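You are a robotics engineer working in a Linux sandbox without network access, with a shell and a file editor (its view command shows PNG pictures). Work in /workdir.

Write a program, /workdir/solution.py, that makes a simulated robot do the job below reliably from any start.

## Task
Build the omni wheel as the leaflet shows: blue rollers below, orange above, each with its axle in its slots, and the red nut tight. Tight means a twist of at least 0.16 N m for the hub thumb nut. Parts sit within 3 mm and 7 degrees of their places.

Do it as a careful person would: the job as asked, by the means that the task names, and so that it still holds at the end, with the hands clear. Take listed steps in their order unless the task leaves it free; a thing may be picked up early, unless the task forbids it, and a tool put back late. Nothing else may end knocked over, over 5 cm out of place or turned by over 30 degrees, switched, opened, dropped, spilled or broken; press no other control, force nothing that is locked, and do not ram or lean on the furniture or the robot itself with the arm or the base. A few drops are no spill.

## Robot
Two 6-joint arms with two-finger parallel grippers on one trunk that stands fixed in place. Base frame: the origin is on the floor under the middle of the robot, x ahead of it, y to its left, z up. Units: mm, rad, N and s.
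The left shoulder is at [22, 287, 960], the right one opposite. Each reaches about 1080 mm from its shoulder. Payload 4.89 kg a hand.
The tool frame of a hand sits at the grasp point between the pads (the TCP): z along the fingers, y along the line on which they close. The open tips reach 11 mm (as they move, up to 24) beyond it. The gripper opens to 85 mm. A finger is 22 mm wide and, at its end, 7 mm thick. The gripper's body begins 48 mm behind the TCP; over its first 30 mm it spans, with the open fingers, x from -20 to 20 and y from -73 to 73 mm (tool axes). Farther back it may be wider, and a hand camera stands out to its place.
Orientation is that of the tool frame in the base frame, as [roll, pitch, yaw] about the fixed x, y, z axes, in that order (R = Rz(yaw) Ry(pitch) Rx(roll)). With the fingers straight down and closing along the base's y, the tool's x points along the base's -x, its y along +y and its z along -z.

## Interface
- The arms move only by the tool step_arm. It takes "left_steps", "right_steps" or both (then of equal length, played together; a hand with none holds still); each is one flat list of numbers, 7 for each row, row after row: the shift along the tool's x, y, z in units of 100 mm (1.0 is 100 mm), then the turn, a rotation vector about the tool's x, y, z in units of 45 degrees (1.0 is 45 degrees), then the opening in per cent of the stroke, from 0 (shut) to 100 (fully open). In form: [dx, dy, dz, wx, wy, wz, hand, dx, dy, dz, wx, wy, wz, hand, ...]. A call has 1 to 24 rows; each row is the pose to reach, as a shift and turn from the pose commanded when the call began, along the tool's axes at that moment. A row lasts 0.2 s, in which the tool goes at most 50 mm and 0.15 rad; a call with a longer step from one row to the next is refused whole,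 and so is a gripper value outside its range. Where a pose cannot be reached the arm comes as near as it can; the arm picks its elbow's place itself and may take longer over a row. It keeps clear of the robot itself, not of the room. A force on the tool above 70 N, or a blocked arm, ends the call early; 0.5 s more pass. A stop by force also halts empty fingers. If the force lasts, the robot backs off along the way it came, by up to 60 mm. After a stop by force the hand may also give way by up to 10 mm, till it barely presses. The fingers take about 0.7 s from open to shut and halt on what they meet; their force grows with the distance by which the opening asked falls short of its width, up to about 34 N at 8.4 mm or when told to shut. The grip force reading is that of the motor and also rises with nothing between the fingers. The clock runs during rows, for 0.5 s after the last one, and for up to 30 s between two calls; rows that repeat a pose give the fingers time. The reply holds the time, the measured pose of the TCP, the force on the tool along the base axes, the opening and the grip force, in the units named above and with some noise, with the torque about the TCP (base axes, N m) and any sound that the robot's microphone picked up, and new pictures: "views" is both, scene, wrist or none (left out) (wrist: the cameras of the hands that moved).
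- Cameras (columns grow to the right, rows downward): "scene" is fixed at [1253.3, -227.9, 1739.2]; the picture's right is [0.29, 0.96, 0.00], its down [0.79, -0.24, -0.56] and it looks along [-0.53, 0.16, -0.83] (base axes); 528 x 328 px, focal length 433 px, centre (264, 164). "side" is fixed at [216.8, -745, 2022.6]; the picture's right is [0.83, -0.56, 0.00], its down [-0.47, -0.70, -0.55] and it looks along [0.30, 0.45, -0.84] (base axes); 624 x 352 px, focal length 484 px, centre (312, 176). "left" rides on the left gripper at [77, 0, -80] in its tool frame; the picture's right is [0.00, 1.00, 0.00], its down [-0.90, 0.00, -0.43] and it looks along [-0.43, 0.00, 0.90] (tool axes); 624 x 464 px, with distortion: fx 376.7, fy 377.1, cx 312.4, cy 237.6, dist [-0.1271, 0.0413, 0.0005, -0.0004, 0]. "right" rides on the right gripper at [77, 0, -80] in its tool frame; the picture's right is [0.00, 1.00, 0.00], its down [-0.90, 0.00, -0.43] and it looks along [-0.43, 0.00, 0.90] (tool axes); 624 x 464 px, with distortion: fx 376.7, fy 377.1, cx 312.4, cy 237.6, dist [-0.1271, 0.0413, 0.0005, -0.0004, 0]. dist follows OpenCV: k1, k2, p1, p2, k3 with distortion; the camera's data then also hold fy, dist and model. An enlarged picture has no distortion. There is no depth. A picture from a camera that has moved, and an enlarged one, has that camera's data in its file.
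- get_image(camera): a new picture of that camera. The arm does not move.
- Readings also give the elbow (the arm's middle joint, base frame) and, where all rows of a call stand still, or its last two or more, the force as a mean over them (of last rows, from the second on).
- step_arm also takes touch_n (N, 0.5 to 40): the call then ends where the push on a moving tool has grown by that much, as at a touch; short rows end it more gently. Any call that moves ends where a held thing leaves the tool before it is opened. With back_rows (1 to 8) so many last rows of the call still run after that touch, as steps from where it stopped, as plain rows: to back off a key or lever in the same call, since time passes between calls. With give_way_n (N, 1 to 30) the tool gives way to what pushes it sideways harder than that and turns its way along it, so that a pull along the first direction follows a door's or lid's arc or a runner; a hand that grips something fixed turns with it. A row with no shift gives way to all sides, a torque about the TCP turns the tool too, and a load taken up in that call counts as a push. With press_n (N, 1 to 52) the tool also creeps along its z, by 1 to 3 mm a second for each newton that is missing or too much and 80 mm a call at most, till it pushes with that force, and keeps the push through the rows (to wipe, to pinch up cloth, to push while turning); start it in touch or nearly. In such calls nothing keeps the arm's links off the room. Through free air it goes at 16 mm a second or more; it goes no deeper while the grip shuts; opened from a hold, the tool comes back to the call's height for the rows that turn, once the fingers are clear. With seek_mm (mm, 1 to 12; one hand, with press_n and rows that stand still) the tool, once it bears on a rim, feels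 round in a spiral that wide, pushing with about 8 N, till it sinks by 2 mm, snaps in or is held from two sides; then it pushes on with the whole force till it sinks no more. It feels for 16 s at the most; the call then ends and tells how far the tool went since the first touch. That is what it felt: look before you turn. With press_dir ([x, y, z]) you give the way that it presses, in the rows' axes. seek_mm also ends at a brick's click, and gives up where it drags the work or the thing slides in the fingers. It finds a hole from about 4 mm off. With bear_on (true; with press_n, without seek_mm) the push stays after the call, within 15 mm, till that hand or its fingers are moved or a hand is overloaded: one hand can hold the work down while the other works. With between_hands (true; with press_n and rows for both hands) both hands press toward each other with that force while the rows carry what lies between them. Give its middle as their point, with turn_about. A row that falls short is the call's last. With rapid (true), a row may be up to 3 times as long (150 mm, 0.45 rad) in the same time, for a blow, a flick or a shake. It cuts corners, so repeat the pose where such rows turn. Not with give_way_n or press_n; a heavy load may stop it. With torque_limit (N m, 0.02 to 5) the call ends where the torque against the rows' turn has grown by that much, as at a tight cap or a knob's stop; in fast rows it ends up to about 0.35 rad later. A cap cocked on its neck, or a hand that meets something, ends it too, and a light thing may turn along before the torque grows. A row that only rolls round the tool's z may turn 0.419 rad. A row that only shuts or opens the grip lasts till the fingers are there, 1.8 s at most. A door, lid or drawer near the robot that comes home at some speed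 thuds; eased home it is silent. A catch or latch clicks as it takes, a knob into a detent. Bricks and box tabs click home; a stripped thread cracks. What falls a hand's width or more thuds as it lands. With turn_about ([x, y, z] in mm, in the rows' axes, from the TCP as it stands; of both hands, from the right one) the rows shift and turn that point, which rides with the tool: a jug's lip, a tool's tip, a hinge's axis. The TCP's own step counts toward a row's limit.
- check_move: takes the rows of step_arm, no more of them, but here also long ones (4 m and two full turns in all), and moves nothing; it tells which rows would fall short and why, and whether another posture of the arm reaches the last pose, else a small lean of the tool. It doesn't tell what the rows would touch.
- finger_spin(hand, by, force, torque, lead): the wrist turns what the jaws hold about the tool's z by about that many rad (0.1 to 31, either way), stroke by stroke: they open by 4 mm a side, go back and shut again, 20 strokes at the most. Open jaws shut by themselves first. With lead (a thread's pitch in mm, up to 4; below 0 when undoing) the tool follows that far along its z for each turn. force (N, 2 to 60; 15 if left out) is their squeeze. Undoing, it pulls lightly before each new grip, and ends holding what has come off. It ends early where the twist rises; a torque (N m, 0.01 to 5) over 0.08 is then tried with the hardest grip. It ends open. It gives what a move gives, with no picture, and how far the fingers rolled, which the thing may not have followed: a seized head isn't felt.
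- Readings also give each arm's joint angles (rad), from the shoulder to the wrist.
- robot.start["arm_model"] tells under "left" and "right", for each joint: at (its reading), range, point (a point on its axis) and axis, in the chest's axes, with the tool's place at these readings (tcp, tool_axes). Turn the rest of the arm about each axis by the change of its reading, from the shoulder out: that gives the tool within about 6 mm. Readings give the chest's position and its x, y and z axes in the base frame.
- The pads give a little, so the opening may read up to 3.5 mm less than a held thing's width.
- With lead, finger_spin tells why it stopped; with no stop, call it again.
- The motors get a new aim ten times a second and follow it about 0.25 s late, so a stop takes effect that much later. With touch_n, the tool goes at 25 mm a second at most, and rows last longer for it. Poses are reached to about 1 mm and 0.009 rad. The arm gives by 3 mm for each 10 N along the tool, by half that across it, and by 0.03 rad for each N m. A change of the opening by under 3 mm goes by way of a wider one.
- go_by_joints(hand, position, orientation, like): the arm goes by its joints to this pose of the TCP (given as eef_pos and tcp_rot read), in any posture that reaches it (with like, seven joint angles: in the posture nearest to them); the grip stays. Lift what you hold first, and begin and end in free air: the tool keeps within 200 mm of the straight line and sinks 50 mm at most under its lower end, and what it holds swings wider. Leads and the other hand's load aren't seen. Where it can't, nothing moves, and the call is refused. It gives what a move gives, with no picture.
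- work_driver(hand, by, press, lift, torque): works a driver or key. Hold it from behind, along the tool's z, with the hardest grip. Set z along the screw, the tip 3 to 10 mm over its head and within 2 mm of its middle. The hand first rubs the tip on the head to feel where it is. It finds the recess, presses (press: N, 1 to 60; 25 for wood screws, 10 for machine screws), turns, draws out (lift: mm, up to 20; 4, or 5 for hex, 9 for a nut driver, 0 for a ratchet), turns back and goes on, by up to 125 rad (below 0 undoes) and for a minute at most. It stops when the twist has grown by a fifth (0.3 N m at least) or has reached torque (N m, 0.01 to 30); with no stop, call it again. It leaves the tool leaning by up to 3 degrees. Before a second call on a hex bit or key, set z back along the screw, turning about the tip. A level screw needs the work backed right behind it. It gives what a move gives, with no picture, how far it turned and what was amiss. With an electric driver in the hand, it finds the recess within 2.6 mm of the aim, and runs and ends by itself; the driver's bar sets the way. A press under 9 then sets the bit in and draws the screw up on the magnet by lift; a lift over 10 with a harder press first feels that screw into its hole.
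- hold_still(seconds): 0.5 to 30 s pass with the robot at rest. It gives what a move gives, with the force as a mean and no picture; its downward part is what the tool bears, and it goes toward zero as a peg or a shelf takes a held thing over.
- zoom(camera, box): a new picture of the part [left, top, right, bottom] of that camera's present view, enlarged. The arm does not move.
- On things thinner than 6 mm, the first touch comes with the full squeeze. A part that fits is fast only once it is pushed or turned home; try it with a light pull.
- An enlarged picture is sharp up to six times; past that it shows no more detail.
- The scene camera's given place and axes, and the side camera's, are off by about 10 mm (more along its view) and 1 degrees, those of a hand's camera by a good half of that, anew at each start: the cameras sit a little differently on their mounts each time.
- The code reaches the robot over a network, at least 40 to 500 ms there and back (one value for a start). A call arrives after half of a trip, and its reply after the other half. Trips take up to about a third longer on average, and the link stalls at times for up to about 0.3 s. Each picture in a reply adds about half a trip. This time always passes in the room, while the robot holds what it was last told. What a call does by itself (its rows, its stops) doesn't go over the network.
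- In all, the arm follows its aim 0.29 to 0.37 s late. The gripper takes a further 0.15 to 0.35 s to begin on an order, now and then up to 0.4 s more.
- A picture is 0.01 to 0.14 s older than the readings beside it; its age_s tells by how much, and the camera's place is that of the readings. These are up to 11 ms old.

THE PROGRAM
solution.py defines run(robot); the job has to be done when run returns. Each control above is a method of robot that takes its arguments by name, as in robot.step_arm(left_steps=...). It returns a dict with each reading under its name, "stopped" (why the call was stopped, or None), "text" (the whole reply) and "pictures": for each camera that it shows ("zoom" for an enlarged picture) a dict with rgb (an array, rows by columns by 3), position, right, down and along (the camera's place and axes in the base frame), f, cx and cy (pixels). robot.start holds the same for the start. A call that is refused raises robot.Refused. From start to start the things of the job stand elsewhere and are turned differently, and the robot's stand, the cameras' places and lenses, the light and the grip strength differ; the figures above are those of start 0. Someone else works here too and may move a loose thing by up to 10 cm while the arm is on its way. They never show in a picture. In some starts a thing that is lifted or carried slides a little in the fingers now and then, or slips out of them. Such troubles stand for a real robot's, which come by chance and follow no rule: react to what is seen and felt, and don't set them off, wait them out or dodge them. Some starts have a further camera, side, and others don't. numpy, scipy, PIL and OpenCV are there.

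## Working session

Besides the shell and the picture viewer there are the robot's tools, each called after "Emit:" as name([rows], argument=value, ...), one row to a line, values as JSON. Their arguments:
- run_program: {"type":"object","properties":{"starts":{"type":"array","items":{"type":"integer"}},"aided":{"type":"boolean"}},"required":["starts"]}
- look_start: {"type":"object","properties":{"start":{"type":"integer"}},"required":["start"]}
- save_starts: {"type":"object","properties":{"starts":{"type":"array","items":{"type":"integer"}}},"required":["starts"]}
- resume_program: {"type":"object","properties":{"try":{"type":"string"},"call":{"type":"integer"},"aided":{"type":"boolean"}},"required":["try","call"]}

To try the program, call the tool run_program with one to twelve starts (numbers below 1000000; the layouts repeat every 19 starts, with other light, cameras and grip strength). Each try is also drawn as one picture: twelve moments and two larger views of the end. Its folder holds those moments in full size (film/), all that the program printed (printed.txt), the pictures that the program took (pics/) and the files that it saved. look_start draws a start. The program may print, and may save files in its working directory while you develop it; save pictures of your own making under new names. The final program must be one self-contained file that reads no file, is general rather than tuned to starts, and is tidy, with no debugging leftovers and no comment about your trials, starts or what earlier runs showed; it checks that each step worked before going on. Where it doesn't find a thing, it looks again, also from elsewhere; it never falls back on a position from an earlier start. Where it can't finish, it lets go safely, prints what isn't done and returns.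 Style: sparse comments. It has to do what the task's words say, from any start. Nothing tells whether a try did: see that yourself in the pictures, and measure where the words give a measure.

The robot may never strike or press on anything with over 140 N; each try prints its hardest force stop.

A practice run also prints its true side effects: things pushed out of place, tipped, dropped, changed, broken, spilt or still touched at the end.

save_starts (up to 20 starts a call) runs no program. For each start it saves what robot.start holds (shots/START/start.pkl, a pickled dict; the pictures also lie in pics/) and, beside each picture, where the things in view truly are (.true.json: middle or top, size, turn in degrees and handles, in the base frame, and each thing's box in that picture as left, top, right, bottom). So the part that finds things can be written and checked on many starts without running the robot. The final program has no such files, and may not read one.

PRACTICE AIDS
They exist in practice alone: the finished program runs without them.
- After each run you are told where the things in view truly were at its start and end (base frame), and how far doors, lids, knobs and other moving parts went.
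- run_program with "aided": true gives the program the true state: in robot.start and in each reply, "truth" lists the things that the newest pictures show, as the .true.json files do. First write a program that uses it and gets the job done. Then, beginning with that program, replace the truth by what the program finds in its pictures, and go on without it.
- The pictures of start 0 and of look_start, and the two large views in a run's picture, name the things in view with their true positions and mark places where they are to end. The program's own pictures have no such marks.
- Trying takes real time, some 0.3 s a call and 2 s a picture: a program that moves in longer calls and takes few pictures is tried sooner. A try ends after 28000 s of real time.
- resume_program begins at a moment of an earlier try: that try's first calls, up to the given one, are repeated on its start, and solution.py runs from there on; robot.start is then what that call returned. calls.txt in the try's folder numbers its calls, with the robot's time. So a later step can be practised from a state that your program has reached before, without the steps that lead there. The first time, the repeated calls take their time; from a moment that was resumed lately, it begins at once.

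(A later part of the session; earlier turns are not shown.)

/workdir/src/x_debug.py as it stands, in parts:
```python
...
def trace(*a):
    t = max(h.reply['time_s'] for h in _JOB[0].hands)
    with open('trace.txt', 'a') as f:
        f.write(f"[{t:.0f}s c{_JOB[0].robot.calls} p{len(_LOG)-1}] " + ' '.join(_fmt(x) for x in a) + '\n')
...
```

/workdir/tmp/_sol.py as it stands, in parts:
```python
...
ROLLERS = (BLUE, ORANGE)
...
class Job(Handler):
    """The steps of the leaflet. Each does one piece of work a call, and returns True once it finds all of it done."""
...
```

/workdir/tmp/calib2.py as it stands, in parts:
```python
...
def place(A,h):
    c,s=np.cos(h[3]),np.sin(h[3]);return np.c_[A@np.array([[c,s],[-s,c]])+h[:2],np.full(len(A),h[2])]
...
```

```bash
cd /workdir; cat src/b_vision.py
```

```text
def is_wood(tones):
    return (np.abs(tones[..., 1] - 0.04) < 0.12) & (np.abs(tones[..., 2] - 0.02) < 0.12)


def is_bare_table(tones):
    return (tones[..., 0] > -0.24) & (np.abs(tones[..., 1]) < 0.06) & (np.abs(tones[..., 2]) < 0.09)


def table_tint(views, area):
    """Log colour of the lighter wood within the area."""
    colours = np.concatenate([v.sample(v.rgb, v.project(area)).reshape(-1, 3) for v in views])
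    colours = np.log(colours[np.isfinite(colours[:, 0])] + 8)
    warmth = colours[:, 0] - colours[:, 2]
    wood = colours[np.abs(warmth - np.median(warmth)) < 0.15]
    return np.median(wood[wood.mean(1) >= np.median(wood.mean(1))], axis=0)


def solve(residuals, start, spread, loose):
    """Robust least squares with a prior of the given spread round zero."""
    count = len(residuals(start))
    weight = np.sqrt(40.0 / max(count, 40))

    def cost(x):
        r = residuals(x) / loose
        return np.r_[weight * np.sign(r) * np.sqrt(np.log1p(r * r)), x / spread]

    fit = least_squares(cost, start, x_scale=spread, diff_step=None, max_nfev=25, ftol=1e-4)
    return fit.x


def plate_edges(view, plate, pose, reach):
    """For each outline point: the nearest edge's pixel, its strength, and whether the point is in view."""
    offsets = np.arange(-reach - 0.8, reach + 0.81, 0.1)
    pixels = view.project(pose.apply(plate.points[:, None] + plate.normals[:, None] * offsets[:, None]))
    rgb = view.sample(view.rgb, pixels)
    seen = np.isfinite(rgb).all((1, 2))
    face = view.sample(view.rgb, view.project(pose.apply(plate.face))[None])[0]
    face = face[np.isfinite(face[:, 0])]
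    if len(face) < 3:
        return pixels[:, 0], np.zeros(len(pixels)), seen & False
    face = np.median(face, axis=0)
    rgb = np.nan_to_num(rgb)
    blur = max(1.5, 8.0 / view.scale(pose.p))
    slope = gaussian_filter1d(rgb, blur, axis=1, order=1) * blur / (face.mean() + 8)
    strength = np.hypot(slope.mean(-1), 2 * (slope[..., 0] - slope[..., 2]))
    inner = view.tones(np.roll(rgb, 7, axis=1))
    middle = inner[:, len(offsets) // 2]
    seen &= ~(is_blue(middle) | is_orange(middle) | is_red(middle))
    inner = inner - view.tones(face)
    likeness = np.exp(-(inner[..., 0] / 0.5) ** 2 - ((inner[..., 1] + inner[..., 2]) / 0.2) ** 2)
    peak = (strength >= np.roll(strength, 1, 1)) & (strength >= np.roll(strength, -1, 1))
    score = np.sqrt(strength) * likeness * peak * (np.abs(offsets) <= reach) * np.exp(-0.5 * (offsets / reach) ** 2)
    rows, best = np.arange(len(score)), score.argmax(1)
    return pixels[rows, best], score[rows, best] * seen, seen


def edge_errors(view, plate, pose, pixels, chosen, camera=None):
    camera = camera or view.camera
    eye, rays = pose.inverse().apply(camera.p), view.rays(pixels[chosen], camera) @ pose.R
    points = plate.points[chosen]
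    hits = eye + rays * ((points[:, 2] - eye[2]) / rays[:, 2])[:, None]
    return ((hits - points) * plate.normals[chosen]).sum(1)


RESTING = np.array([20, 20, 0.4, 2e-3, 2e-3, 0.3])
TILTED = np.array([20, 20, 10, 0.1, 0.1, 0.3])


def fit_plate(view, plate, start, spread, reaches=(3.0, 2.0, 1.2, 0.7)):
    """The plate's pose near `start`, and the share of its visible outline that fits."""
    x = np.zeros(6)
    for reach in reaches:
        pixels, score, seen = plate_edges(view, plate, start.nudged(x), reach)
        chosen = score > 0.08
        if chosen.sum() < 50:
            return start, 0.0
        x = solve(lambda x: edge_errors(view, plate, start.nudged(x), pixels, chosen), x, spread, reach / 5)
    pose = start.nudged(x)
    pixels, score, seen = plate_edges(view, plate, pose, 1.5)
    errors = edge_errors(view, plate, pose, pixels, score > 0.08)
    return pose, (np.abs(errors) < 0.35).sum() / max(seen.sum(), 150)


def spot_plates(view, plate, centre, half_x, half_y, cell=2.0):
    """Rough poses of what looks like the plate at the centre's height, with scores, best first."""
    points = grid(centre, half_x + 76, half_y + 76, cell)
    tones = view.sample(view.tones(), view.project(points))
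    seen = np.isfinite(tones[..., 0])
    inside = np.where(seen, plate.shows(tones), 0.35).astype(np.float32)
    outside = np.where(seen, plate.shows(tones) | HUB.shows(tones), 0.35).astype(np.float32)
    shape = grid(np.zeros(3), 76, 76, cell)
    radius, middle = np.linalg.norm(shape, axis=-1), len(shape) // 2
    yaws = [0.0] if plate.black else np.arange(0, FIFTH, FIFTH / 18)
    scores = []
    for yaw in yaws:
        body = np.float32(radius < 61)
        if not plate.black:
            corners = (plate.outline @ turn(UP * yaw).T)[:, 1::-1] / cell + middle
            body = cv2.fillPoly(body * 0, [np.int32(corners * 16)], 1.0, shift=4)
        rest = np.float32((radius < 72) & (body == 0))
        scores.append(cv2.matchTemplate(inside, body / body.sum(), cv2.TM_CCORR)
                      - cv2.matchTemplate(outside, rest / rest.sum(), cv2.TM_CCORR))
    best, which = np.max(scores, axis=0), np.argmax(scores, axis=0)
    found = []
    while best.max() > 0.3:
        i, j = np.unravel_index(best.argmax(), best.shape)
        found.append((float(best[i, j]), Pose(points[i + middle, j + middle], turn(UP * yaws[which[i, j]]))))
        cv2.circle(best, (int(j), int(i)), int(80 / cell), 0, -1)
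    return found


def hole_depth(view, pose):
    """How much darker than the face the middle of a grey plate is: the cover has a hole there, the hub a post."""
    light = view.tones()[..., 0]
    middle = view.sample(light, view.project(grid(pose.p + UP * COVER.boss_height, 10, 10, 1.0)))
    face = view.sample(light, view.project(pose.apply(COVER.face))[None])
    if np.isnan(middle).any() or np.isnan(face).all():
        return np.nan
    return np.nanmedian(face) - np.percentile(middle, 12)


def find_plate(view, plate, near, within=45.0, unlike_hub=False):
    """The plate's pose if it shows within that distance of the point, else None."""
    fits = []
    for _, rough in spot_plates(view, plate, near, within, within, 1.0 if within < 60 else 2.0)[:2]:
        starts = [rough]
        if plate.black:
            starts = [rough.nudged(np.r_[0, 0, 0, 0, 0, yaw]) for yaw in np.arange(0, FIFTH, FIFTH / 18)]
            starts = sorted(starts, key=lambda s: -plate_edges(view, plate, s, 3.0)[1].sum())[:3]
        for start in starts:
            for rise in (0.0, -7.0, 7.0):
                sight = start.p - view.camera.p
                fits.append(fit_plate(view, plate, start.shifted(sight * rise / sight[2]), TILTED, (4, 3, 2, 1.2, 0.7)))
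                if fits[-1][1] > 0.72:
                    break
            if fits[-1][1] > 0.72:
                break
    if not plate.black and not unlike_hub:
        fits = [f for f in fits if not (hole_depth(view, f[0]) > 0.8 if plate is HUB else hole_depth(view, f[0]) < 0.5)]
    pose, quality = max(fits, key=lambda f: f[1], default=(None, 0.0))
    return pose if quality > 0.5 else None


def fit_mount(sightings, hub):
    """The camera's true seat on the hand, from views of the hub; also the hub's pose and the worst misfit."""
    edges = []
    for view, pose in sightings:
        pixels, score, _ = plate_edges(view, HUB, pose, 0.7)
        edges.append((view, pixels, score > 0.08))

    def errors(x):
        return [edge_errors(v, HUB, hub.nudged(x[6:]), pixels, chosen, v.given.nudged(x[:6])) for v, pixels, chosen in edges]

    spread = np.r_[[30.0] * 3, [0.05] * 3, [100.0] * 3, 0.1, 0.1, 0.5]
    x = np.zeros(12)
    for loose in (5.0, 0.25):
        x = solve(lambda x: np.concatenate(errors(x)), x, spread, loose)
    return x[:6], hub.nudged(x[6:]), max(np.median(np.abs(e)) for e in errors(x))


def blobs(view, part, z):
    """Patches of the part's colour that are large enough: (place at height z, area in mm^2, mask)."""
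    mask = np.uint8(part.shows(view.tones())) & view.free
    mask = cv2.morphologyEx(mask, cv2.MORPH_OPEN, np.ones((3, 3), np.uint8))
    count, labels, stats, centres = cv2.connectedComponentsWithStats(mask)
    found = []
    for k in range(1, count):
        place = view.on_level(centres[k], z)
        cosine = unit(place - view.camera.p) @ view.camera.axis
        area = stats[k, cv2.CC_STAT_AREA] * cosine ** 3 / view.scale(place) ** 2
        if area > 120 and stats[k, cv2.CC_STAT_AREA] > 25:
            found.append((place, area, np.uint8(labels == k)))
    return found


def lies_on_wood(view, mask):
    rim = (cv2.dilate(mask, np.ones((15, 15), np.uint8)) > cv2.dilate(mask, np.ones((5, 5), np.uint8))) & (view.free > 0)
    return rim.any() and is_wood(view.tones()[rim]).mean() > 0.4


def round_edges(view, part, pose, reach):
    """The part's edge rows, with the offset of the picture's edge from each, and which are found and in view."""
    rows = part.edges(pose.inverse().apply(view.camera.p))
    offsets = np.arange(-reach - 1.0, reach + 1.01, 0.05)
    rgb = view.sample(view.rgb, view.project(pose.apply(rows[:, None, :3] + rows[:, None, 3:6] * offsets[:, None])))
    blur = max(3.0, 16.0 / view.scale(pose.p))
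    slope = np.linalg.norm(gaussian_filter1d(rgb, blur, axis=1, order=1, truncate=3), axis=-1) * blur
    hue = gaussian_filter1d(view.tones(rgb)[..., 1:] @ part.hue, blur, axis=1, truncate=2)
    drop = np.roll(hue, 12, 1) - np.roll(hue, -12, 1)
    crease = (rows[:, 6] == CREASE)[:, None]
    weight = np.where(crease, 0.4 * (np.abs(drop) < 0.3) * (hue > 0.3) * (reach < 2), np.clip(drop - 0.1, 0, 0.5))
    peak = (slope >= np.roll(slope, 1, 1)) & (slope >= np.roll(slope, -1, 1)) & (np.abs(offsets) <= reach)
    score = np.nan_to_num(np.sqrt(slope) * weight * peak * np.exp(-0.5 * (offsets / reach) ** 2))
    seen = np.isfinite(drop[:, len(offsets) // 2])
    return rows, offsets[score.argmax(1)], score.max(1) > 0.2, seen


def fit_round(view, part, start, spread, reaches=(5.0, 2.5, 1.2, 0.7, 0.5)):
    """The part's pose near `start`, and the share of its visible outline that fits."""
    x = np.zeros(5)
    for reach in reaches:
        pose = start.nudged(np.r_[x, 0])
        rows, offsets, found, _ = round_edges(view, part, pose, reach if reach > 1 or part is not NUT else 1.0)
        if found.sum() < 15:
            return start, 0.0
        rows, normals = rows[found], rows[found, 3:6] @ pose.R.T
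        targets = pose.apply(rows[:, :3]) + normals * offsets[found, None]
        weights = np.where(rows[:, 6] == BORE, 2.0, 0.3 if part is NUT else 1.0)

        def errors(x):
            return weights * ((start.nudged(np.r_[x, 0]).apply(rows[:, :3]) - targets) * normals).sum(1)

        x = solve(errors, x, np.array(spread), reach / 4)
    pose = start.nudged(np.r_[x, 0])
    rows, offsets, found, seen = round_edges(view, part, pose, 1.5)
    good = found & (np.abs(offsets) < np.where((rows[:, 6] == RIM) & (part is NUT), 0.9, 0.35))
    counted = seen & (rows[:, 6] != CREASE)
    return pose, (good & counted).sum() / max(counted.sum(), 40)


def lying(place, yaw):
    """Pose of a round part on its side, with its axis along `yaw` and its x axis up."""
    return Pose(place, np.c_[UP, heading(yaw - np.pi / 2), heading(yaw)])


def best_fit(view, part, starts):
    best = (None, 0.0)
    for start, spread in starts:
        best = max(best, fit_round(view, part, start, spread), key=lambda fit: fit[1])
        if best[1] > 0.8:
            break
    return best


def find_round(view, part, near, within):
    """The pose of the loose part that is nearest to the point, else None."""
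    patches = [b for b in blobs(view, part, near[2]) if apart(b[0], near) < within and b[1] > 200]
    for place, area, mask in sorted(patches, key=lambda b: apart(b[0], near)):
        spots = view.on_level(np.argwhere(mask)[::5, ::-1].astype(float), near[2])[:, :2]
        spreads, axes = np.linalg.eigh(np.cov(spots.T))
        yaw = bearing(axes[:, 1])
        places = [place]
        if area > 900 and part is not NUT:
            places += [place + side * np.sqrt(spreads[1]) * heading(yaw) for side in (-0.85, 0.85)]
        starts = [(lying(p, yaw + off), (8, 20, 20, 1.0, 0.2)) for off in (0, 0.7, -0.7, 1.57) for p in places]
        if part is NUT:
            tilts = [np.eye(3)] + [turn(0.5 * heading(k * FIFTH)) for k in range(5)]
            starts = [(Pose(place, R), (20, 20, 8, 0.3, 0.3)) for R in tilts] + starts
        pose, quality = best_fit(view, part, starts)
        if quality > 0.55:
            return pose if pose.axis[2] >= 0 else pose.nudged(np.r_[0, 0, 0, np.pi, 0, 0])
    return None


def fit_held(view, part, guess):
    """The pose of a round part between the fingers, and how well it fits."""
    hinge, ahead = view.tool.R[:, 1], view.tool.R[:, 0]
    starts = [guess.turned(hinge * pitch, guess.p).shifted(ahead * shift)
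              for shift in (0, -7, 7) for pitch in (0, -0.35, 0.35)]
    return best_fit(view, part, [(start, (4, 4, 4, 0.3, 0.3)) for start in starts])
```

```bash
cd /workdir; cat src/c_hand.py src/d_bench.py
```

```text
class Hand:
    """One arm with its gripper and camera."""

    def __init__(self, robot, name):
        self.robot, self.name = robot, name
        self.reply = robot.start
        self.lens = robot.start["pictures"][name]
        model = robot.start["arm_model"][name]
        self.base = np.add(robot.start["chest position"], model["point"][0])
        self.side = np.sign(self.base[1])
        self.mount, self.bias = np.zeros(6), np.zeros(3)
        self.calibrated = False
        self.offsets = []
        self.tint = np.zeros(3)
        self.opening = 85.0
        self.load, self.held, self.hold_width = None, None, 0.0

    def read(self, what):
        return np.array(self.reply[f"{self.name}_{what}"], float)

    @property
    def gap(self):
        return float(self.read("finger_gap"))

    @property
    def pose(self):
        """The tool's pose, in the same terms as the places that its camera reports."""
        offset = self.bias + (np.median(self.offsets, axis=0) if self.offsets else 0.0)
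        return Pose(self.read("eef_pos") + offset, Rotation.from_euler("xyz", self.read("tcp_rot")).as_matrix())

    @property
    def touched(self):
        return "as much as was asked" in (self.reply["stopped"] or "")

    @property
    def holds(self):
        return self.load is not None and self.gap > self.hold_width - 5

    def check_load(self, stopped):
        if not self.holds or stopped and not self.touched:
            raise Trouble(f"trouble with the {self.load.name}: {stopped or 'it left the fingers'}")

    def toward(self, point):
        return bearing(point - self.base)

    def reaches(self, pose):
        wrist = pose.p - HAND_LENGTH * pose.axis - self.base
        radius = np.hypot(wrist[0], wrist[1])
        if radius < 250:
            return False
        ahead = heading(bearing(wrist) + self.side * np.arcsin(ARM_SIDESTEP / radius))
        across = np.cross(UP, ahead)
        end = wrist - WRIST_LINK * unit(np.cross(pose.axis, across))
        return np.hypot(end @ ahead, end[2]) <= ARM_SPAN

    def leaned(self, pose, about, rise=0.0, most=0.6):
        """The pose leant towards the shoulder, about a point, as little as the reach needs."""
        hinge = heading(self.toward(about) - np.pi / 2)
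        for lean in np.arange(0.0, most, 0.02):
            tried = pose.turned(hinge * lean, about)
            if self.reaches(tried) and self.reaches(tried.shifted(UP * rise)):
                return tried
        return None

    def within_reach(self, pose):
        """The pose, drawn in towards the shoulder if it lies too far out."""
        for _ in range(100):
            if self.reaches(pose):
                break
            pose = pose.shifted(-5 * heading(self.toward(pose.p)))
        return pose

    def send(self, rows, **options):
        """Plays rows of (shift, turn) along the tool's axes; returns why it stopped early, if it did."""
        percent = float(np.clip((self.opening + 0.6) / 0.872, 0, 100)) if self.opening > 0 else 0.0
        if self.opening >= 85:
            percent = 100.0
        steps = [float(v) for row in rows for v in (*row[:3] / 100, *row[3:] / (np.pi / 4), percent)]
        try:
            self.reply = self.robot.step_arm(**{self.name + "_steps": steps}, **options)
        except self.robot.Refused as refusal:
            raise Trouble(f"a move was refused: {refusal}")
        return self.reply["stopped"]

    def turning(self, start, stop):
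        """The tool's axes as a function of the share of the way, and the angle that they turn through."""
        # The wrist cannot roll past the direction that points back at the shoulder.
        rolls = [wrap(s.yaw - self.toward(s.p) - np.pi) for s in (start, stop)]
        roll = UP * (rolls[1] - rolls[0] + self.toward(stop.p) - self.toward(start.p))
        tilt = Rotation.from_matrix(stop.R @ (turn(roll) @ start.R).T).as_rotvec()
        return lambda f: turn(f * tilt) @ turn(f * roll) @ start.R, np.linalg.norm(roll) + np.linalg.norm(tilt)

    def move(self, *stops, step=45.0, **options):
        """Goes through the poses on straight lines; returns why it stopped early, if it did."""
        path = [self.pose]
        for stop in stops:
            start = path[-1]
            axes, angle = self.turning(start, stop)
            count = int(max(np.linalg.norm(stop.p - start.p) / step, angle / 0.135)) + 1
            path += [Pose(start.p + f * (stop.p - start.p), axes(f)) for f in np.arange(1, count + 1) / count]
        if "touch_n" not in options:
            path.append(path[-1])
        while len(path) > 1:
            origin, rows = path[0].inverse(), []
            for pose in path[1:25]:
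                local = origin @ pose
                rotation = Rotation.from_matrix(local.R).as_rotvec()
                if np.linalg.norm(rotation) > 3.0:
                    break
                rows.append(np.r_[local.p, rotation])
            stopped = self.send(rows, **options)
            if stopped:
                return stopped
            path = path[len(rows):]
        return None

    def settle(self, goal, tolerance):
        """Goes to a pose near by and corrects what is left across the way down."""
        for _ in range(4):
            stopped = self.move(goal, step=15.0)
            if stopped:
                raise Trouble(f"the {self.name} arm stopped: {stopped}")
            if apart(self.pose.p, goal.p) < tolerance:
                break

    def grip(self, opening):
        self.opening = opening
        self.send([np.zeros(6)] * 2)

    def shut_on(self, part, width):
        self.grip(0)
        if not width - 4.5 < self.gap < width + 2.5:
            raise Trouble(f"the fingers shut to {self.gap:.0f} mm on the {part.name}")
        self.hold_width = width

    def roll(self, angle, shift=(0, 0, 0), **options):
        """Shifts along the tool's axes, and then turns about its z, clockwise as seen from above."""
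        angles = np.linspace(0, angle, int(abs(angle) / 0.405) + 2)
        return self.send([np.r_[shift, 0, 0, a] for a in (*angles, angle)], **options)

    def viewpoint(self, target, distance, yaw, aim=0.3, pitch=0.0):
        """A reachable pose that shows the target `aim` off the tool's axis."""
        R = pointing_down(yaw) @ turn([0, -pitch, 0])
        sight = R @ np.array([-np.sin(aim), 0, np.cos(aim)])
        pose = Pose(target - distance * sight - R @ CAMERA_AT, R)
        return self.leaned(pose, target, most=0.9) or self.within_reach(pose)

    def look(self, centre=None, radius=0.0):
        """A picture of the whole view, or enlarged round a ball of that radius."""
        height, width = self.lens["rgb"].shape[:2]
        box = np.array([0.0, 0.0, width, height])
        if centre is not None:
            camera = (self.pose @ Pose(CAMERA_AT, CAMERA_AXES)).nudged(self.mount)
            q = camera.inverse().apply(centre)
            xy = q[:2] / max(q[2], 30.0)
            xy *= 1 + self.lens["dist"][0] * min(xy @ xy, 1.0)
            share = np.clip(2.1 * radius * self.lens["f"] / max(q[2], 30.0) / height, 1 / 6, 1)
            half = box[2:] * share / 2
            middle = np.clip(xy * self.lens["f"] + (self.lens["cx"], self.lens["cy"]), half, box[2:] - half)
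            box = np.r_[middle - half, middle + half]
        picture = self.robot.zoom(camera=self.name, box=[int(round(v)) for v in box])["pictures"]["zoom"]
        view = View(picture, self, self.gap + 2.3 * (self.opening == 0))
        self.offsets.append(view.tool.p - self.bias - self.read("eef_pos"))
        return view


@dataclass(eq=False)
class Thing:
    """A loose part and where it was last seen."""
    part: object
    place: np.ndarray


def room(tool, gap, points):
    """Least distance between the hand and the points; below zero where they collide."""
    x, y, z = tool.inverse().apply(points).T
    back = tip_reach(gap) - z
    half_x = np.interp(back, [38, 45, 72, 100], [11, 14, 20, 38])
    half_y = gap / 2 + np.interp(back, [0, 10, 38, 51, 85], [7.5, 9, 17, 30.5, 49])
    fingers = np.max([np.abs(x) - half_x, np.abs(y) - half_y, -back], axis=0)
    camera = np.max([np.abs(x - 60) - 45, np.abs(y) - 30, z + 60], axis=0)
    return np.minimum(fingers, camera).min(initial=np.inf)


def leaning_sheet(cells, covered):
    """Points on a sheet that leans back from the near edge of any wide patch of covered table."""
    covered = cv2.morphologyEx(np.uint8(covered), cv2.MORPH_CLOSE, np.ones((3, 9), np.uint8))
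    wide = cv2.morphologyEx(covered, cv2.MORPH_OPEN, np.ones((1, int(220 / CELL) | 1), np.uint8))
    feet = [cells[wide[:, j].argmax(), j] for j in range(0, wide.shape[1], 4) if wide[:, j].any()]
    return np.array([foot + (0.55 * h, 0, h) for foot in feet for h in range(0, 200, 12)]).reshape(-1, 3)


def spaced_along(corners, spacing):
    """Evenly spaced points on the level line through the corners, and their distances from its start."""
    marks = np.r_[0, np.cumsum([apart(a, b) + 1e-6 for a, b in zip(corners, corners[1:])])]
    steps = np.linspace(0, marks[-1], int(marks[-1] / spacing) + 2)
    return np.array([np.interp(steps, marks, column) for column in np.transpose(corners)]).T, steps


class Bench:
    """The two hands and what they know of the table."""

    def __init__(self, robot):
        self.robot = robot
        self.hands = [Hand(robot, "left"), Hand(robot, "right")]
        self.table = BENCH_HEIGHT
        self.cells = grid(np.array([750.0, 0.0, 0.0]), 400, 760, CELL)
        self.bare, self.near_edge, self.leaflet = None, 0.0, np.zeros((0, 3))
        self.things, self.misses = [], []
        self.stack, self.seated = [HUB], []
        self.wheel, self.wheel_doubt = None, 0.0
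        self.active = self.hands[0]

    @property
    def top(self):
        return self.stack[-1]

    @property
    def rise(self):
        return sum(plate.thickness for plate in self.stack[1:])

    @property
    def hub(self):
        """The hub plate's pose; `wheel` is that of the plate on top."""
        return self.wheel.backed(self.rise)

    def hand_for(self, point):
        """The hand that is at work, if the point lies handy for it, else the nearer one."""
        if apart(self.active.base, point) < 840 and point[1] * self.active.side > -130:
            return self.active
        return min(self.hands, key=lambda hand: apart(hand.base, point))

    def park(self, hand):
        home = Pose(np.array([500.0, 440.0 * hand.side, self.table + 260]), pointing_down(0))
        if np.linalg.norm(hand.pose.p - home.p) > 20:
            self.travel(hand, home)

    def use(self, hand):
        for other in self.hands:
            if other is not hand:
                self.park(other)
        self.active = hand
        return hand

    def obstacles(self, without=None):
        """Upright cylinders as (middle of the top, radius)."""
        found = []
        for thing in self.things:
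            if thing is without:
                continue
            if isinstance(thing.part, Plate):
                found += [(thing.place, 62.0), (thing.place + UP * thing.part.boss_height, thing.part.boss_radius)]
            else:
                found.append((thing.place + UP * 11, 18.0))
        if self.active.load is not HUB:
            wheel = [(self.hub.p + UP * STUD_TOP, 4.0), (self.hub.p + UP * POST_TOP, 9.0), (self.wheel.p + UP * 9, 63.0)]
            found += [(top, radius + self.wheel_doubt) for top, radius in wheel]
        return found

    def low_way(self, hand, goal):
        """Poses that take the load to above or below the goal.

        A dropped part bounces and rolls, so the way keeps low, and away from the table's edge.
        """
        start, part = hand.pose, hand.load
        hang = np.linalg.norm(hand.held.p) + part.rest + 8
        axes, _ = hand.turning(start, goal)
        detours = [(start.p, goal.p)]
        if isinstance(part, Round):
            detours += [(start.p + (x, 0, 0), via) for x in (0, 40, 80, 120) for via in (goal.p, *goal.p + ring(70, 8))]
        ways = []
        for detour in detours:
            points, steps = spaced_along([start.p, *detour, goal.p], 20.0)
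            floor = np.full(len(points), max(self.table + 30, start.p[2] - hang))
            for top, radius in self.obstacles():
                near = np.linalg.norm((points - top)[:, :2], axis=1) < radius + max(part.span + 12, 38)
                floor[near] = np.maximum(floor[near], top[2])
            floor = maximum_filter1d(floor, 3)
            poses = [Pose(p, axes(s / steps[-1])).at_height(z + hang) for p, s, z in zip(points, steps, floor)]
            risk = (floor - self.table) * (1 + 60 * np.exp((self.near_edge - points[:, 0]) / 35))
            barred = sum(not hand.reaches(pose) or room(pose, part.width, self.leaflet) < 5 for pose in poses)
            ways.append((risk.mean() * steps[-1] * (1 + 10 * barred), poses))
        return min(ways, key=lambda way: way[0])[1]

    def travel(self, hand, goal):
        """Moves an empty hand, above all the parts."""
        start, stops = hand.pose, [goal]
        if apart(start.p, goal.p) > 25 or abs(wrap(start.yaw - goal.yaw)) > 0.3:
            stops = [end.at_height(self.table + 115) for end in (start, goal) if end.p[2] < self.table + 115] + stops
        stopped = hand.move(*stops)
        if stopped:
            raise Trouble(f"the {hand.name} arm stopped: {stopped}")

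    def view_of(self, hand, target, distance, radius, yaw=0.0, aim=0.3, pitch=0.0):
        self.travel(self.use(hand), hand.viewpoint(target, distance, hand.toward(target) + yaw, aim, pitch))
        return hand.look(target, radius)

    def overview(self, stations):
        views = []
        for hand in self.hands:
            self.use(hand)
            for x, y in stations:
                pose = Pose(np.array([x, y * hand.side, self.table + 390]), pointing_down(0) @ turn([0, -0.12, 0]))
                self.travel(hand, hand.within_reach(pose))
                views.append(hand.look())
            if not hand.tint.any():
                hand.tint = table_tint(views[-len(stations):], grid(np.array([800, 0, self.table]), 150, 500, 8))
        return views

    def plates_in(self, views, plate, z):
        """Rough places of what looks like the plate, best first."""
        found = []
        for view in views:
            for score, pose in spot_plates(view, plate, np.array([780.0, 0.0, z]), 330, 700):
                depth = 1.0 if plate.black else hole_depth(view, pose)
                if plate is HUB and depth > 0.7 or plate is COVER and len(self.stack) < 3 and depth < 0.62:
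                    score -= 0.3
                found.append((score, pose.p))
        places = []
        for score, place in sorted(found, key=lambda f: -f[0]):
            if score > 0.42 and all(apart(place, other) > 50 for other in places):
                places.append(place)
        return places

    def loose_in(self, views, part):
        """Rough places of parts of this kind that lie beside the wheel, best first."""
        if isinstance(part, Plate):
            places = self.plates_in(views, part, self.table + 6 + part.thickness)
            return [place for place in places if apart(place, self.wheel.p) > 40][:2]
        plates = [thing.place for thing in self.things if isinstance(thing.part, Plate)]
        patches, places = [], []
        for view in views:
            view.blank(np.r_[self.wheel.apply(ring(64, 30, 8)), self.hub.apply(ring(64, 30, -HUB.thickness))])
            patches += [(place, area) for place, area, mask in blobs(view, part, self.table + 13)
                        if lies_on_wood(view, mask) or any(apart(place, plate) < 75 for plate in plates)]
        for place, area in sorted(patches, key=lambda patch: -patch[1]):
            if 200 < area < 1600 and all(apart(place, other) > 24 for other in places):
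                places.append(place)
        return places

    def take_stock(self, views):
        """Lists the loose parts and maps the bare table."""
        self.things = []
        for part in (SPOKE, COVER, BLUE, ORANGE, NUT):
            if part not in self.stack:
                self.things += [Thing(part, place) for place in self.loose_in(views, part)]
        cells = self.cells + UP * self.table
        tones = np.array([v.sample(cv2.GaussianBlur(v.tones(), (0, 0), 1), v.project(cells)) for v in views])
        votes = is_bare_table(tones).sum(0) / np.maximum(np.isfinite(tones[..., 0]).sum(0), 1)
        bare = np.uint8((votes >= 0.5) | (self.distances(self.wheel.p) < 78))
        self.bare = cv2.morphologyEx(cv2.medianBlur(bare, 5), cv2.MORPH_OPEN, np.ones((5, 5), np.uint8)) > 0
        self.near_edge = np.median(cells[self.bare.argmax(0), 0, 0][self.bare.any(0)])
        self.leaflet = leaning_sheet(cells, ~is_wood(tones).any(0) & (cells[..., 0] > self.wheel.p[0]))

    def distances(self, point):
        return np.hypot(self.cells[..., 0] - point[0], self.cells[..., 1] - point[1])

    def clearance(self, overlook=0.0):
        """Distance from each cell to the end of the bare table, overlooking things of that size."""
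        size = int(overlook / CELL) | 1
        kernel = cv2.getStructuringElement(cv2.MORPH_ELLIPSE, (size, size))
        bare = cv2.morphologyEx(np.uint8(self.bare), cv2.MORPH_CLOSE, kernel)
        return cv2.distanceTransform(np.pad(bare, 1), cv2.DIST_L2, 5)[1:-1, 1:-1] * CELL

    def cheapest(self, cost):
        return self.cells[np.unravel_index(cost.argmin(), cost.shape)] + UP * self.table

    def free_spot(self, hand, radius, shunned):
        """A place on the bare table, near the hand and in easy reach, with room for something of this radius."""
        space = self.clearance(12.0)
        for top, r in [*self.obstacles(), *shunned]:
            space = np.minimum(space, self.distances(top) - r)
        too_far = np.maximum(self.distances(hand.base) - 840, 0)
        return self.cheapest(self.distances(hand.pose.p) + 20 * np.maximum(radius + 30 - space, 0) + 5 * too_far)

    def work_site(self):
        """A level place for the hub in easy reach of both arms, with few loose parts on it."""
        reach = np.max([self.distances(hand.base) for hand in self.hands], axis=0)
        cost = 0.1 * self.distances(self.wheel.p) + 3 * np.maximum(reach - 818, 0)
        cost += 1.5 * np.maximum(self.near_edge + 140 - self.cells[..., 0], 0)
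        cost += 10 * np.maximum(90 - self.clearance(60.0), 0)
        for thing in self.things:
            plate = isinstance(thing.part, Plate)
            cost += (1000 if plate else 40) * (self.distances(thing.place) < SITE_RADIUS + (50 if plate else 0))
        return self.cheapest(cost)

    def best_pose(self, hand, choices, gap, without=None, lift=40.0):
        """Of (tool pose, cost) pairs, the reachable one with the least cost and room round the hand."""
        place = choices[0][0].p
        points = [top + ring(r, 24) for top, r in self.obstacles(without) if r < 50 or apart(top, place) > r + 3]
        points = np.concatenate([*points, self.leaflet])
        points = points[np.linalg.norm(points - place, axis=1) < 250]
        rated = []
        for pose, cost in choices:
            askance = abs(wrap(pose.yaw - np.pi - hand.toward(pose.p)))
            if askance < 2.5 and hand.reaches(pose) and hand.reaches(pose.shifted(UP * lift)):
                rated.append((cost + 0.05 * askance + 0.1 * np.clip(2.5 - room(pose, gap, points), 0, 15), pose))
        if not rated:
            raise Trouble(f"the {hand.name} arm cannot reach {place.round()}")
        return min(rated, key=lambda r: r[0])[1]
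```

```bash
cd /workdir; cat src/x_debug.py; cat mk.sh; cat ed.py; cat lint.py
```

```text
import os, pickle, time, traceback
_LOG = []
_look = Hand.look
def _dlook(self, *a):
    v = _look(self, *a)
    fr = [f.name for f in traceback.extract_stack()[-5:-1]]
    _LOG.append(dict(hand=self.name, gap=v.gap, mount=self.mount, bias=self.bias.copy(), tint=self.tint, cal=self.calibrated, by=fr, t=self.reply['time_s'],
                     centre=a[0] if a else None, load=self.load and self.load.name, held=self.held and (self.held.p, self.held.R),
                     wheel=_JOB[0].wheel and (_JOB[0].wheel.p, _JOB[0].wheel.R), top=_JOB[0].top.name))
    pickle.dump(_LOG, open('log.pkl', 'wb'))
    return v
Hand.look = _dlook
_JOB = []
class _Count:
    def __init__(self, robot):
        self._r, self.calls = robot, 0
    def __getattr__(self, name):
        f = getattr(self._r, name)
        if name in ('start', 'Refused'):
            return f
        def g(**k):
            self.calls += 1
            return f(**k)
        return g
_init = Bench.__init__
def _dinit(self, robot):
    _init(self, _Count(robot)); _JOB[:] = [self]
Bench.__init__ = _dinit
_until = Job.until_done
def _duntil(self, step, *a, **k):
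    _until(self, step, *a, **k)
    print('done', step.__name__, *[x.name for x in a if hasattr(x, 'name')])
Job.until_done = _duntil
def _fmt(x):
    if isinstance(x, dict):
        return str({k: v for k, v in x.items() if not k.startswith(('left', 'right', 'chest', 'stopped in')) and k not in ('text', 'pictures', 'time_s') and v is not None})[:260]
    if isinstance(x, (np.ndarray, list, float, np.floating)):
        return ' '.join(str(np.round(x, 2)).split())
    return str(x)
def trace(*a):
    t = max(h.reply['time_s'] for h in _JOB[0].hands)
    with open('trace.txt', 'a') as f:
        f.write(f"[{t:.0f}s c{_JOB[0].robot.calls} p{len(_LOG)-1}] " + ' '.join(_fmt(x) for x in a) + '\n')
_send = Hand.send
def _dsend(self, rows, **o):
    r = _send(self, rows, **o)
    odd = {k: v for k, v in self.reply.items() if not k.startswith(('left', 'right', 'chest', 'stopped')) and k not in ('text', 'pictures', 'time_s') and v is not None}
    if odd or r and not self.touched: trace('  !', self.name, str(r)[:150], odd)
    return r
Hand.send = _dsend
for _n in ('pick', 'set_down', 'recover', 'take_stock'):
    def _wrap(f, n):
        def g(self, *a, **k):
            if n == 'pick': trace('pick', a[0].name, a[1].part.name, a[1].place.round())
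            if n == 'set_down': trace('set_down', a[0].load.name, a[1].round())
            r = f(self, *a, **k)
            if n == 'pick': trace('  held', a[0].held.p, a[0].held.axis, a[0].gap, 'tool', a[0].pose.axis)
            if n == 'take_stock': trace('stock', self.wheel.p, [], *[f"{t.part.name[:3]}{t.place[:2].astype(int)}" for t in self.things], 'edge', self.near_edge, 'leaflet', self.leaflet[np.abs(self.leaflet[:, 1]) < 100][:1])
            return r
        return g
    setattr(Job, _n, _wrap(getattr(Job, _n), _n))
_print = print
def print(*a):
    t = max(h.reply['time_s'] for h in _JOB[0].hands) if _JOB else 0
    trace('#', *a); _print(f"[{t:.0f}s]", *[str(x)[:90] for x in a]) if 'done' != a[0] else None
np.set_printoptions(suppress=True, linewidth=200)
#!/bin/sh
cd /workdir; cat src/[a-w]_*.py $@ > solution.py && python3 -m pyflakes solution.py 2>/dev/null; python3 -c "import ast;ast.parse(open('/workdir/solution.py').read())"; wc -l solution.py
def sub(f,a,b,c=1):
    f='/workdir/src/'+f;s=open(f).read();assert a in s,(f,a);open(f,'w').write(s.replace(a,b) if c==0 else s.replace(a,b,c))
def between(f,a,b,new):
    f='/workdir/src/'+f;s=open(f).read();i=s.index(a);j=s.index(b,i+1) if b else len(s);open(f,'w').write(s[:i]+new+s[j:])
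import ast,builtins,sys,numpy as np,cv2
src=open('/workdir/solution.py').read();t=ast.parse(src)
defs=set(dir(builtins));attrs=set()
for n in ast.walk(t):
    if isinstance(n,(ast.FunctionDef,ast.ClassDef)): defs.add(n.name);attrs.add(n.name)
    if isinstance(n,ast.Name) and isinstance(n.ctx,ast.Store): defs.add(n.id);attrs.add(n.id) if False else 0
    if isinstance(n,ast.arg): defs.add(n.arg)
    if isinstance(n,ast.alias): defs.add((n.asname or n.name).split('.')[0])
    if isinstance(n,ast.ExceptHandler) and n.name: defs.add(n.name)
    if isinstance(n,ast.Attribute) and isinstance(n.ctx,ast.Store): attrs.add(n.attr)
    if isinstance(n,ast.ClassDef):
        for b in n.body:
            if isinstance(b,ast.AnnAssign): attrs.add(b.target.id)
            if isinstance(b,ast.Assign): attrs.add(b.targets[0].id)
used={n.id for n in ast.walk(t) if isinstance(n,ast.Name) and isinstance(n.ctx,ast.Load)}
print('undefined',used-defs)
known=attrs|set(dir(np))|set(dir(cv2))|set(dir(np.ndarray))|set(dir(list))|set(dir(dict))|set(dir(str))|set(dir(np.linalg))
ua={n.attr for n in ast.walk(t) if isinstance(n,ast.Attribute) and isinstance(n.ctx,ast.Load)}
print('attrs?',ua-known)
top={x.id for n in t.body if isinstance(n,ast.Assign) for y in n.targets for x in ast.walk(y) if isinstance(x,ast.Name)}|{n.name for n in t.body if isinstance(n,(ast.FunctionDef,ast.ClassDef))}
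print('unused',top-used,attrs-ua-used-top)
import symtable
def walk(s,outer):
    for y in s.get_symbols():
        if y.is_global() and y.is_referenced() and y.get_name() not in outer: print('global?',s.get_name(),y.get_name())
    for c in s.get_children(): walk(c,outer)
st=symtable.symtable(src,'s','exec');walk(st,{y.get_name() for y in st.get_symbols() if y.is_assigned() or y.is_imported() or y.is_namespace()}|set(dir(builtins)))
print('long',[i+1 for i,l in enumerate(src.split('\n')) if len(l)>125][:30])
```

```bash
cd /workdir; cat > tmp/y_force.py <<'EOF'
_pick2 = Job.pick
_N = [0]
def _fpick(self, hand, thing, pose=None, spare=12.0):
    if thing.part in ROLLERS:
        _N[0] += 1
        if _N[0] in (1, 4, 8, 11):
            self.misses.append(thing.place.copy()); trace('FORCED END GRIP')
    return _pick2(self, hand, thing, pose, spare)
Job.pick = _fpick
EOF
./mk.sh src/x_debug.py tmp/y_force.py
```

```text
1612 solution.py
```

Emit:
run_program(starts=[24,26,28])

```text
start 24: the program ran to its end; ended at 1374 s after 735 calls; force stops 0; side effects: none; picture: runs/015_start24/film.png
truly, at the start (base frame, mm): hub plate middle [751.0, 99.0, 776.0], turned -71.0 degrees; black spoke plate middle [695.0, 361.0, 764.0], turned -169.0 degrees; cover plate middle [762.0, -112.0, 758.0], turned -101.0 degrees; blue roller middle [717.0, 565.0, 751.0], turned 19.0 degrees; blue roller middle [681.0, 485.0, 759.0], turned 13.0 degrees; blue roller middle [565.0, 169.0, 751.0], turned -137.0 degrees; blue roller middle [538.0, -196.0, 751.0], turned -11.0 degrees; blue roller middle [589.0, 102.0, 751.0], turned 84.0 degrees; orange roller middle [737.0, 243.0, 759.0], turned 73.0 degrees; orange roller middle [545.0, 337.0, 751.0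], turned 123.0 degrees; orange roller middle [815.0, -228.0, 759.0], turned 177.0 degrees; orange roller middle [557.0, -335.0, 751.0], turned 85.0 degrees; orange roller middle [549.0, 29.0, 751.0], turned 5.0 degrees; hub thumb nut middle [696.0, -270.0, 756.0], turned 102.0 degrees; omni cover board middle [719.0, -149.0, 746.0], turned -92.0 degrees; omni spoke board middle [703.0, 359.0, 746.0], turned -92.0 degrees
truly, at the end (base frame, mm): hub plate middle [708.0, 74.0, 776.0], turned -49.0 degrees; black spoke plate middle [709.0, 73.0, 771.0], turned 167.0 degrees; cover plate middle [711.0, 72.0, 788.0], turned -48.0 degrees; blue roller middle [758.0, 94.0, 752.0], turned 23.0 degrees; blue roller middle [705.0, 126.0, 752.0], turned -85.0 degrees; blue roller middle [658.0, 84.0, 752.0], turned -13.0 degrees; blue roller middle [744.0, 33.0, 752.0], turned -49.0 degrees; blue roller middle [683.0, 27.0, 752.0], turned 59.0 degrees; orange roller middle [736.0, 118.0, 775.0], turned 59.0 degrees; orange roller middle [675.0, 112.0, 775.0], turned 131.0 degrees; orange roller middle [715.0, 20.0, 775.0], turned 95.0 degrees; orange roller middle [761.0, 61.0, 775.0], turned 167.0 degrees; orange roller middle [661.0, 52.0, 775.0], turned 23.0 degrees; hub thumb nut middle [709.0, 73.0, 806.0], turned 100.0 degrees; omni spoke board middle [703.0, 359.0, 746.0], turned -92.0 degrees; green plug middle [702.0, 716.0, 746.0], turned -90.0 degrees
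[1369s] The wheel is built and its nut is tight.

start 26: the program ran to its end; ended at 840 s after 407 calls; force stops 0; side effects: none; picture: runs/015_start26/film.png
truly, at the start (base frame, mm): hub plate middle [922.0, -90.0, 776.0], turned -7.0 degrees; black spoke plate middle [917.0, 141.0, 764.0], turned 108.0 degrees; cover plate middle [933.0, -380.0, 758.0], turned 88.0 degrees; blue roller middle [824.0, 269.0, 759.0], turned -118.0 degrees; blue roller middle [842.0, 0.0, 750.0], turned -95.0 degrees; blue roller middle [876.0, -523.0, 750.0], turned -89.0 degrees; blue roller middle [700.0, -165.0, 751.0], turned 1.0 degrees; blue roller middle [728.0, 369.0, 751.0], turned 168.0 degrees; orange roller middle [680.0, 206.0, 751.0], turned 64.0 degrees; orange roller middle [749.0, 253.0, 758.0], turned 23.0 degrees; orange roller middle [765.0, -183.0, 751.0], turned -130.0 degrees; orange roller middle [792.0, -45.0, 751.0], turned 168.0 degrees; orange roller middle [912.0, -201.0, 751.0], turned -58.0 degrees; hub thumb nut middle [780.0, -527.0, 748.0], turned 106.0 degrees; omni spoke board middle [848.0, 160.0, 746.0], turned -90.0 degrees; omni cover board middle [848.0, -360.0, 746.0], turned -90.0 degrees
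truly, at the end (base frame, mm): hub plate middle [732.0, -59.0, 776.0], turned 10.0 degrees; black spoke plate middle [733.0, -58.0, 771.0], turned 82.0 degrees; cover plate middle [732.0, -58.0, 788.0], turned 154.0 degrees; blue roller middle [741.0, -6.0, 752.0], turned -98.0 degrees; blue roller middle [785.0, -50.0, 752.0], turned -170.0 degrees; blue roller middle [696.0, -96.0, 752.0], turned -134.0 degrees; blue roller middle [758.0, -105.0, 752.0], turned -62.0 degrees; blue roller middle [686.0, -36.0, 752.0], turned 154.0 degrees; orange roller middle [770.0, -21.0, 775.0], turned 45.0 degrees; orange roller middle [709.0, -11.0, 775.0], turned 117.0 degrees; orange roller middle [780.0, -81.0, 775.0], turned -27.0 degrees; orange roller middle [725.0, -110.0, 775.0], turned 81.0 degrees; orange roller middle [681.0, -66.0, 775.0], turned 10.0 degrees; hub thumb nut middle [733.0, -59.0, 806.0], turned 153.0 degrees; green lead middle [764.0, 561.0, 743.0]; omni cover board middle [848.0, -360.0, 746.0], turned -90.0 degrees
[335s] Trying again: trouble with the spoke plate: stopped in row 5 (left hand): the held thing l
[836s] The wheel is built and its nut is tight.

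start 28: the program ran to its end; ended at 747 s after 415 calls; force stops 0; side effects: none; picture: runs/015_start28/film.png
truly, at the start (base frame, mm): hub plate middle [909.0, -86.0, 776.0], turned -80.0 degrees; black spoke plate middle [854.0, 197.0, 764.0], turned 90.0 degrees; cover plate middle [912.0, -284.0, 758.0], turned -99.0 degrees; blue roller middle [727.0, 49.0, 751.0], turned -25.0 degrees; blue roller middle [683.0, 181.0, 751.0], turned -145.0 degrees; blue roller middle [820.0, -413.0, 759.0], turned -132.0 degrees; blue roller middle [701.0, -301.0, 751.0], turned -163.0 degrees; blue roller middle [934.0, 400.0, 751.0], turned -148.0 degrees; orange roller middle [929.0, 297.0, 759.0], turned -80.0 degrees; orange roller middle [888.0, 32.0, 751.0], turned 180.0 degrees; orange roller middle [751.0, -46.0, 751.0], turned -12.0 degrees; orange roller middle [740.0, -139.0, 751.0], turned -31.0 degrees; orange roller middle [706.0, -507.0, 751.0], turned 158.0 degrees; hub thumb nut middle [924.0, -429.0, 756.0], turned -18.0 degrees; omni spoke board middle [848.0, 210.0, 746.0], turned -90.0 degrees; omni cover board middle [870.0, -322.0, 746.0], turned -90.0 degrees
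truly, at the end (base frame, mm): hub plate middle [756.0, -14.0, 776.0], turned -76.0 degrees; black spoke plate middle [756.0, -16.0, 771.0], turned 68.0 degrees; cover plate middle [756.0, -17.0, 788.0], turned -76.0 degrees; blue roller middle [716.0, 19.0, 752.0], turned -40.0 degrees; blue roller middle [777.0, 33.0, 752.0], turned -112.0 degrees; blue roller middle [711.0, -43.0, 752.0], turned 32.0 degrees; blue roller middle [769.0, -67.0, 752.0], turned -76.0 degrees; blue roller middle [809.0, -19.0, 752.0], turned 176.0 degrees; orange roller middle [744.0, 35.0, 775.0], turned -76.0 degrees; orange roller middle [801.0, 11.0, 775.0], turned -148.0 degrees; orange roller middle [796.0, -50.0, 775.0], turned -41.0 degrees; orange roller middle [737.0, -65.0, 775.0], turned -112.0 degrees; orange roller middle [704.0, -12.0, 775.0], turned 176.0 degrees; hub thumb nut middle [756.0, -15.0, 806.0], turned 13.0 degrees; green lead middle [764.0, 611.0, 743.0]
[744s] The wheel is built and its nut is tight.
```

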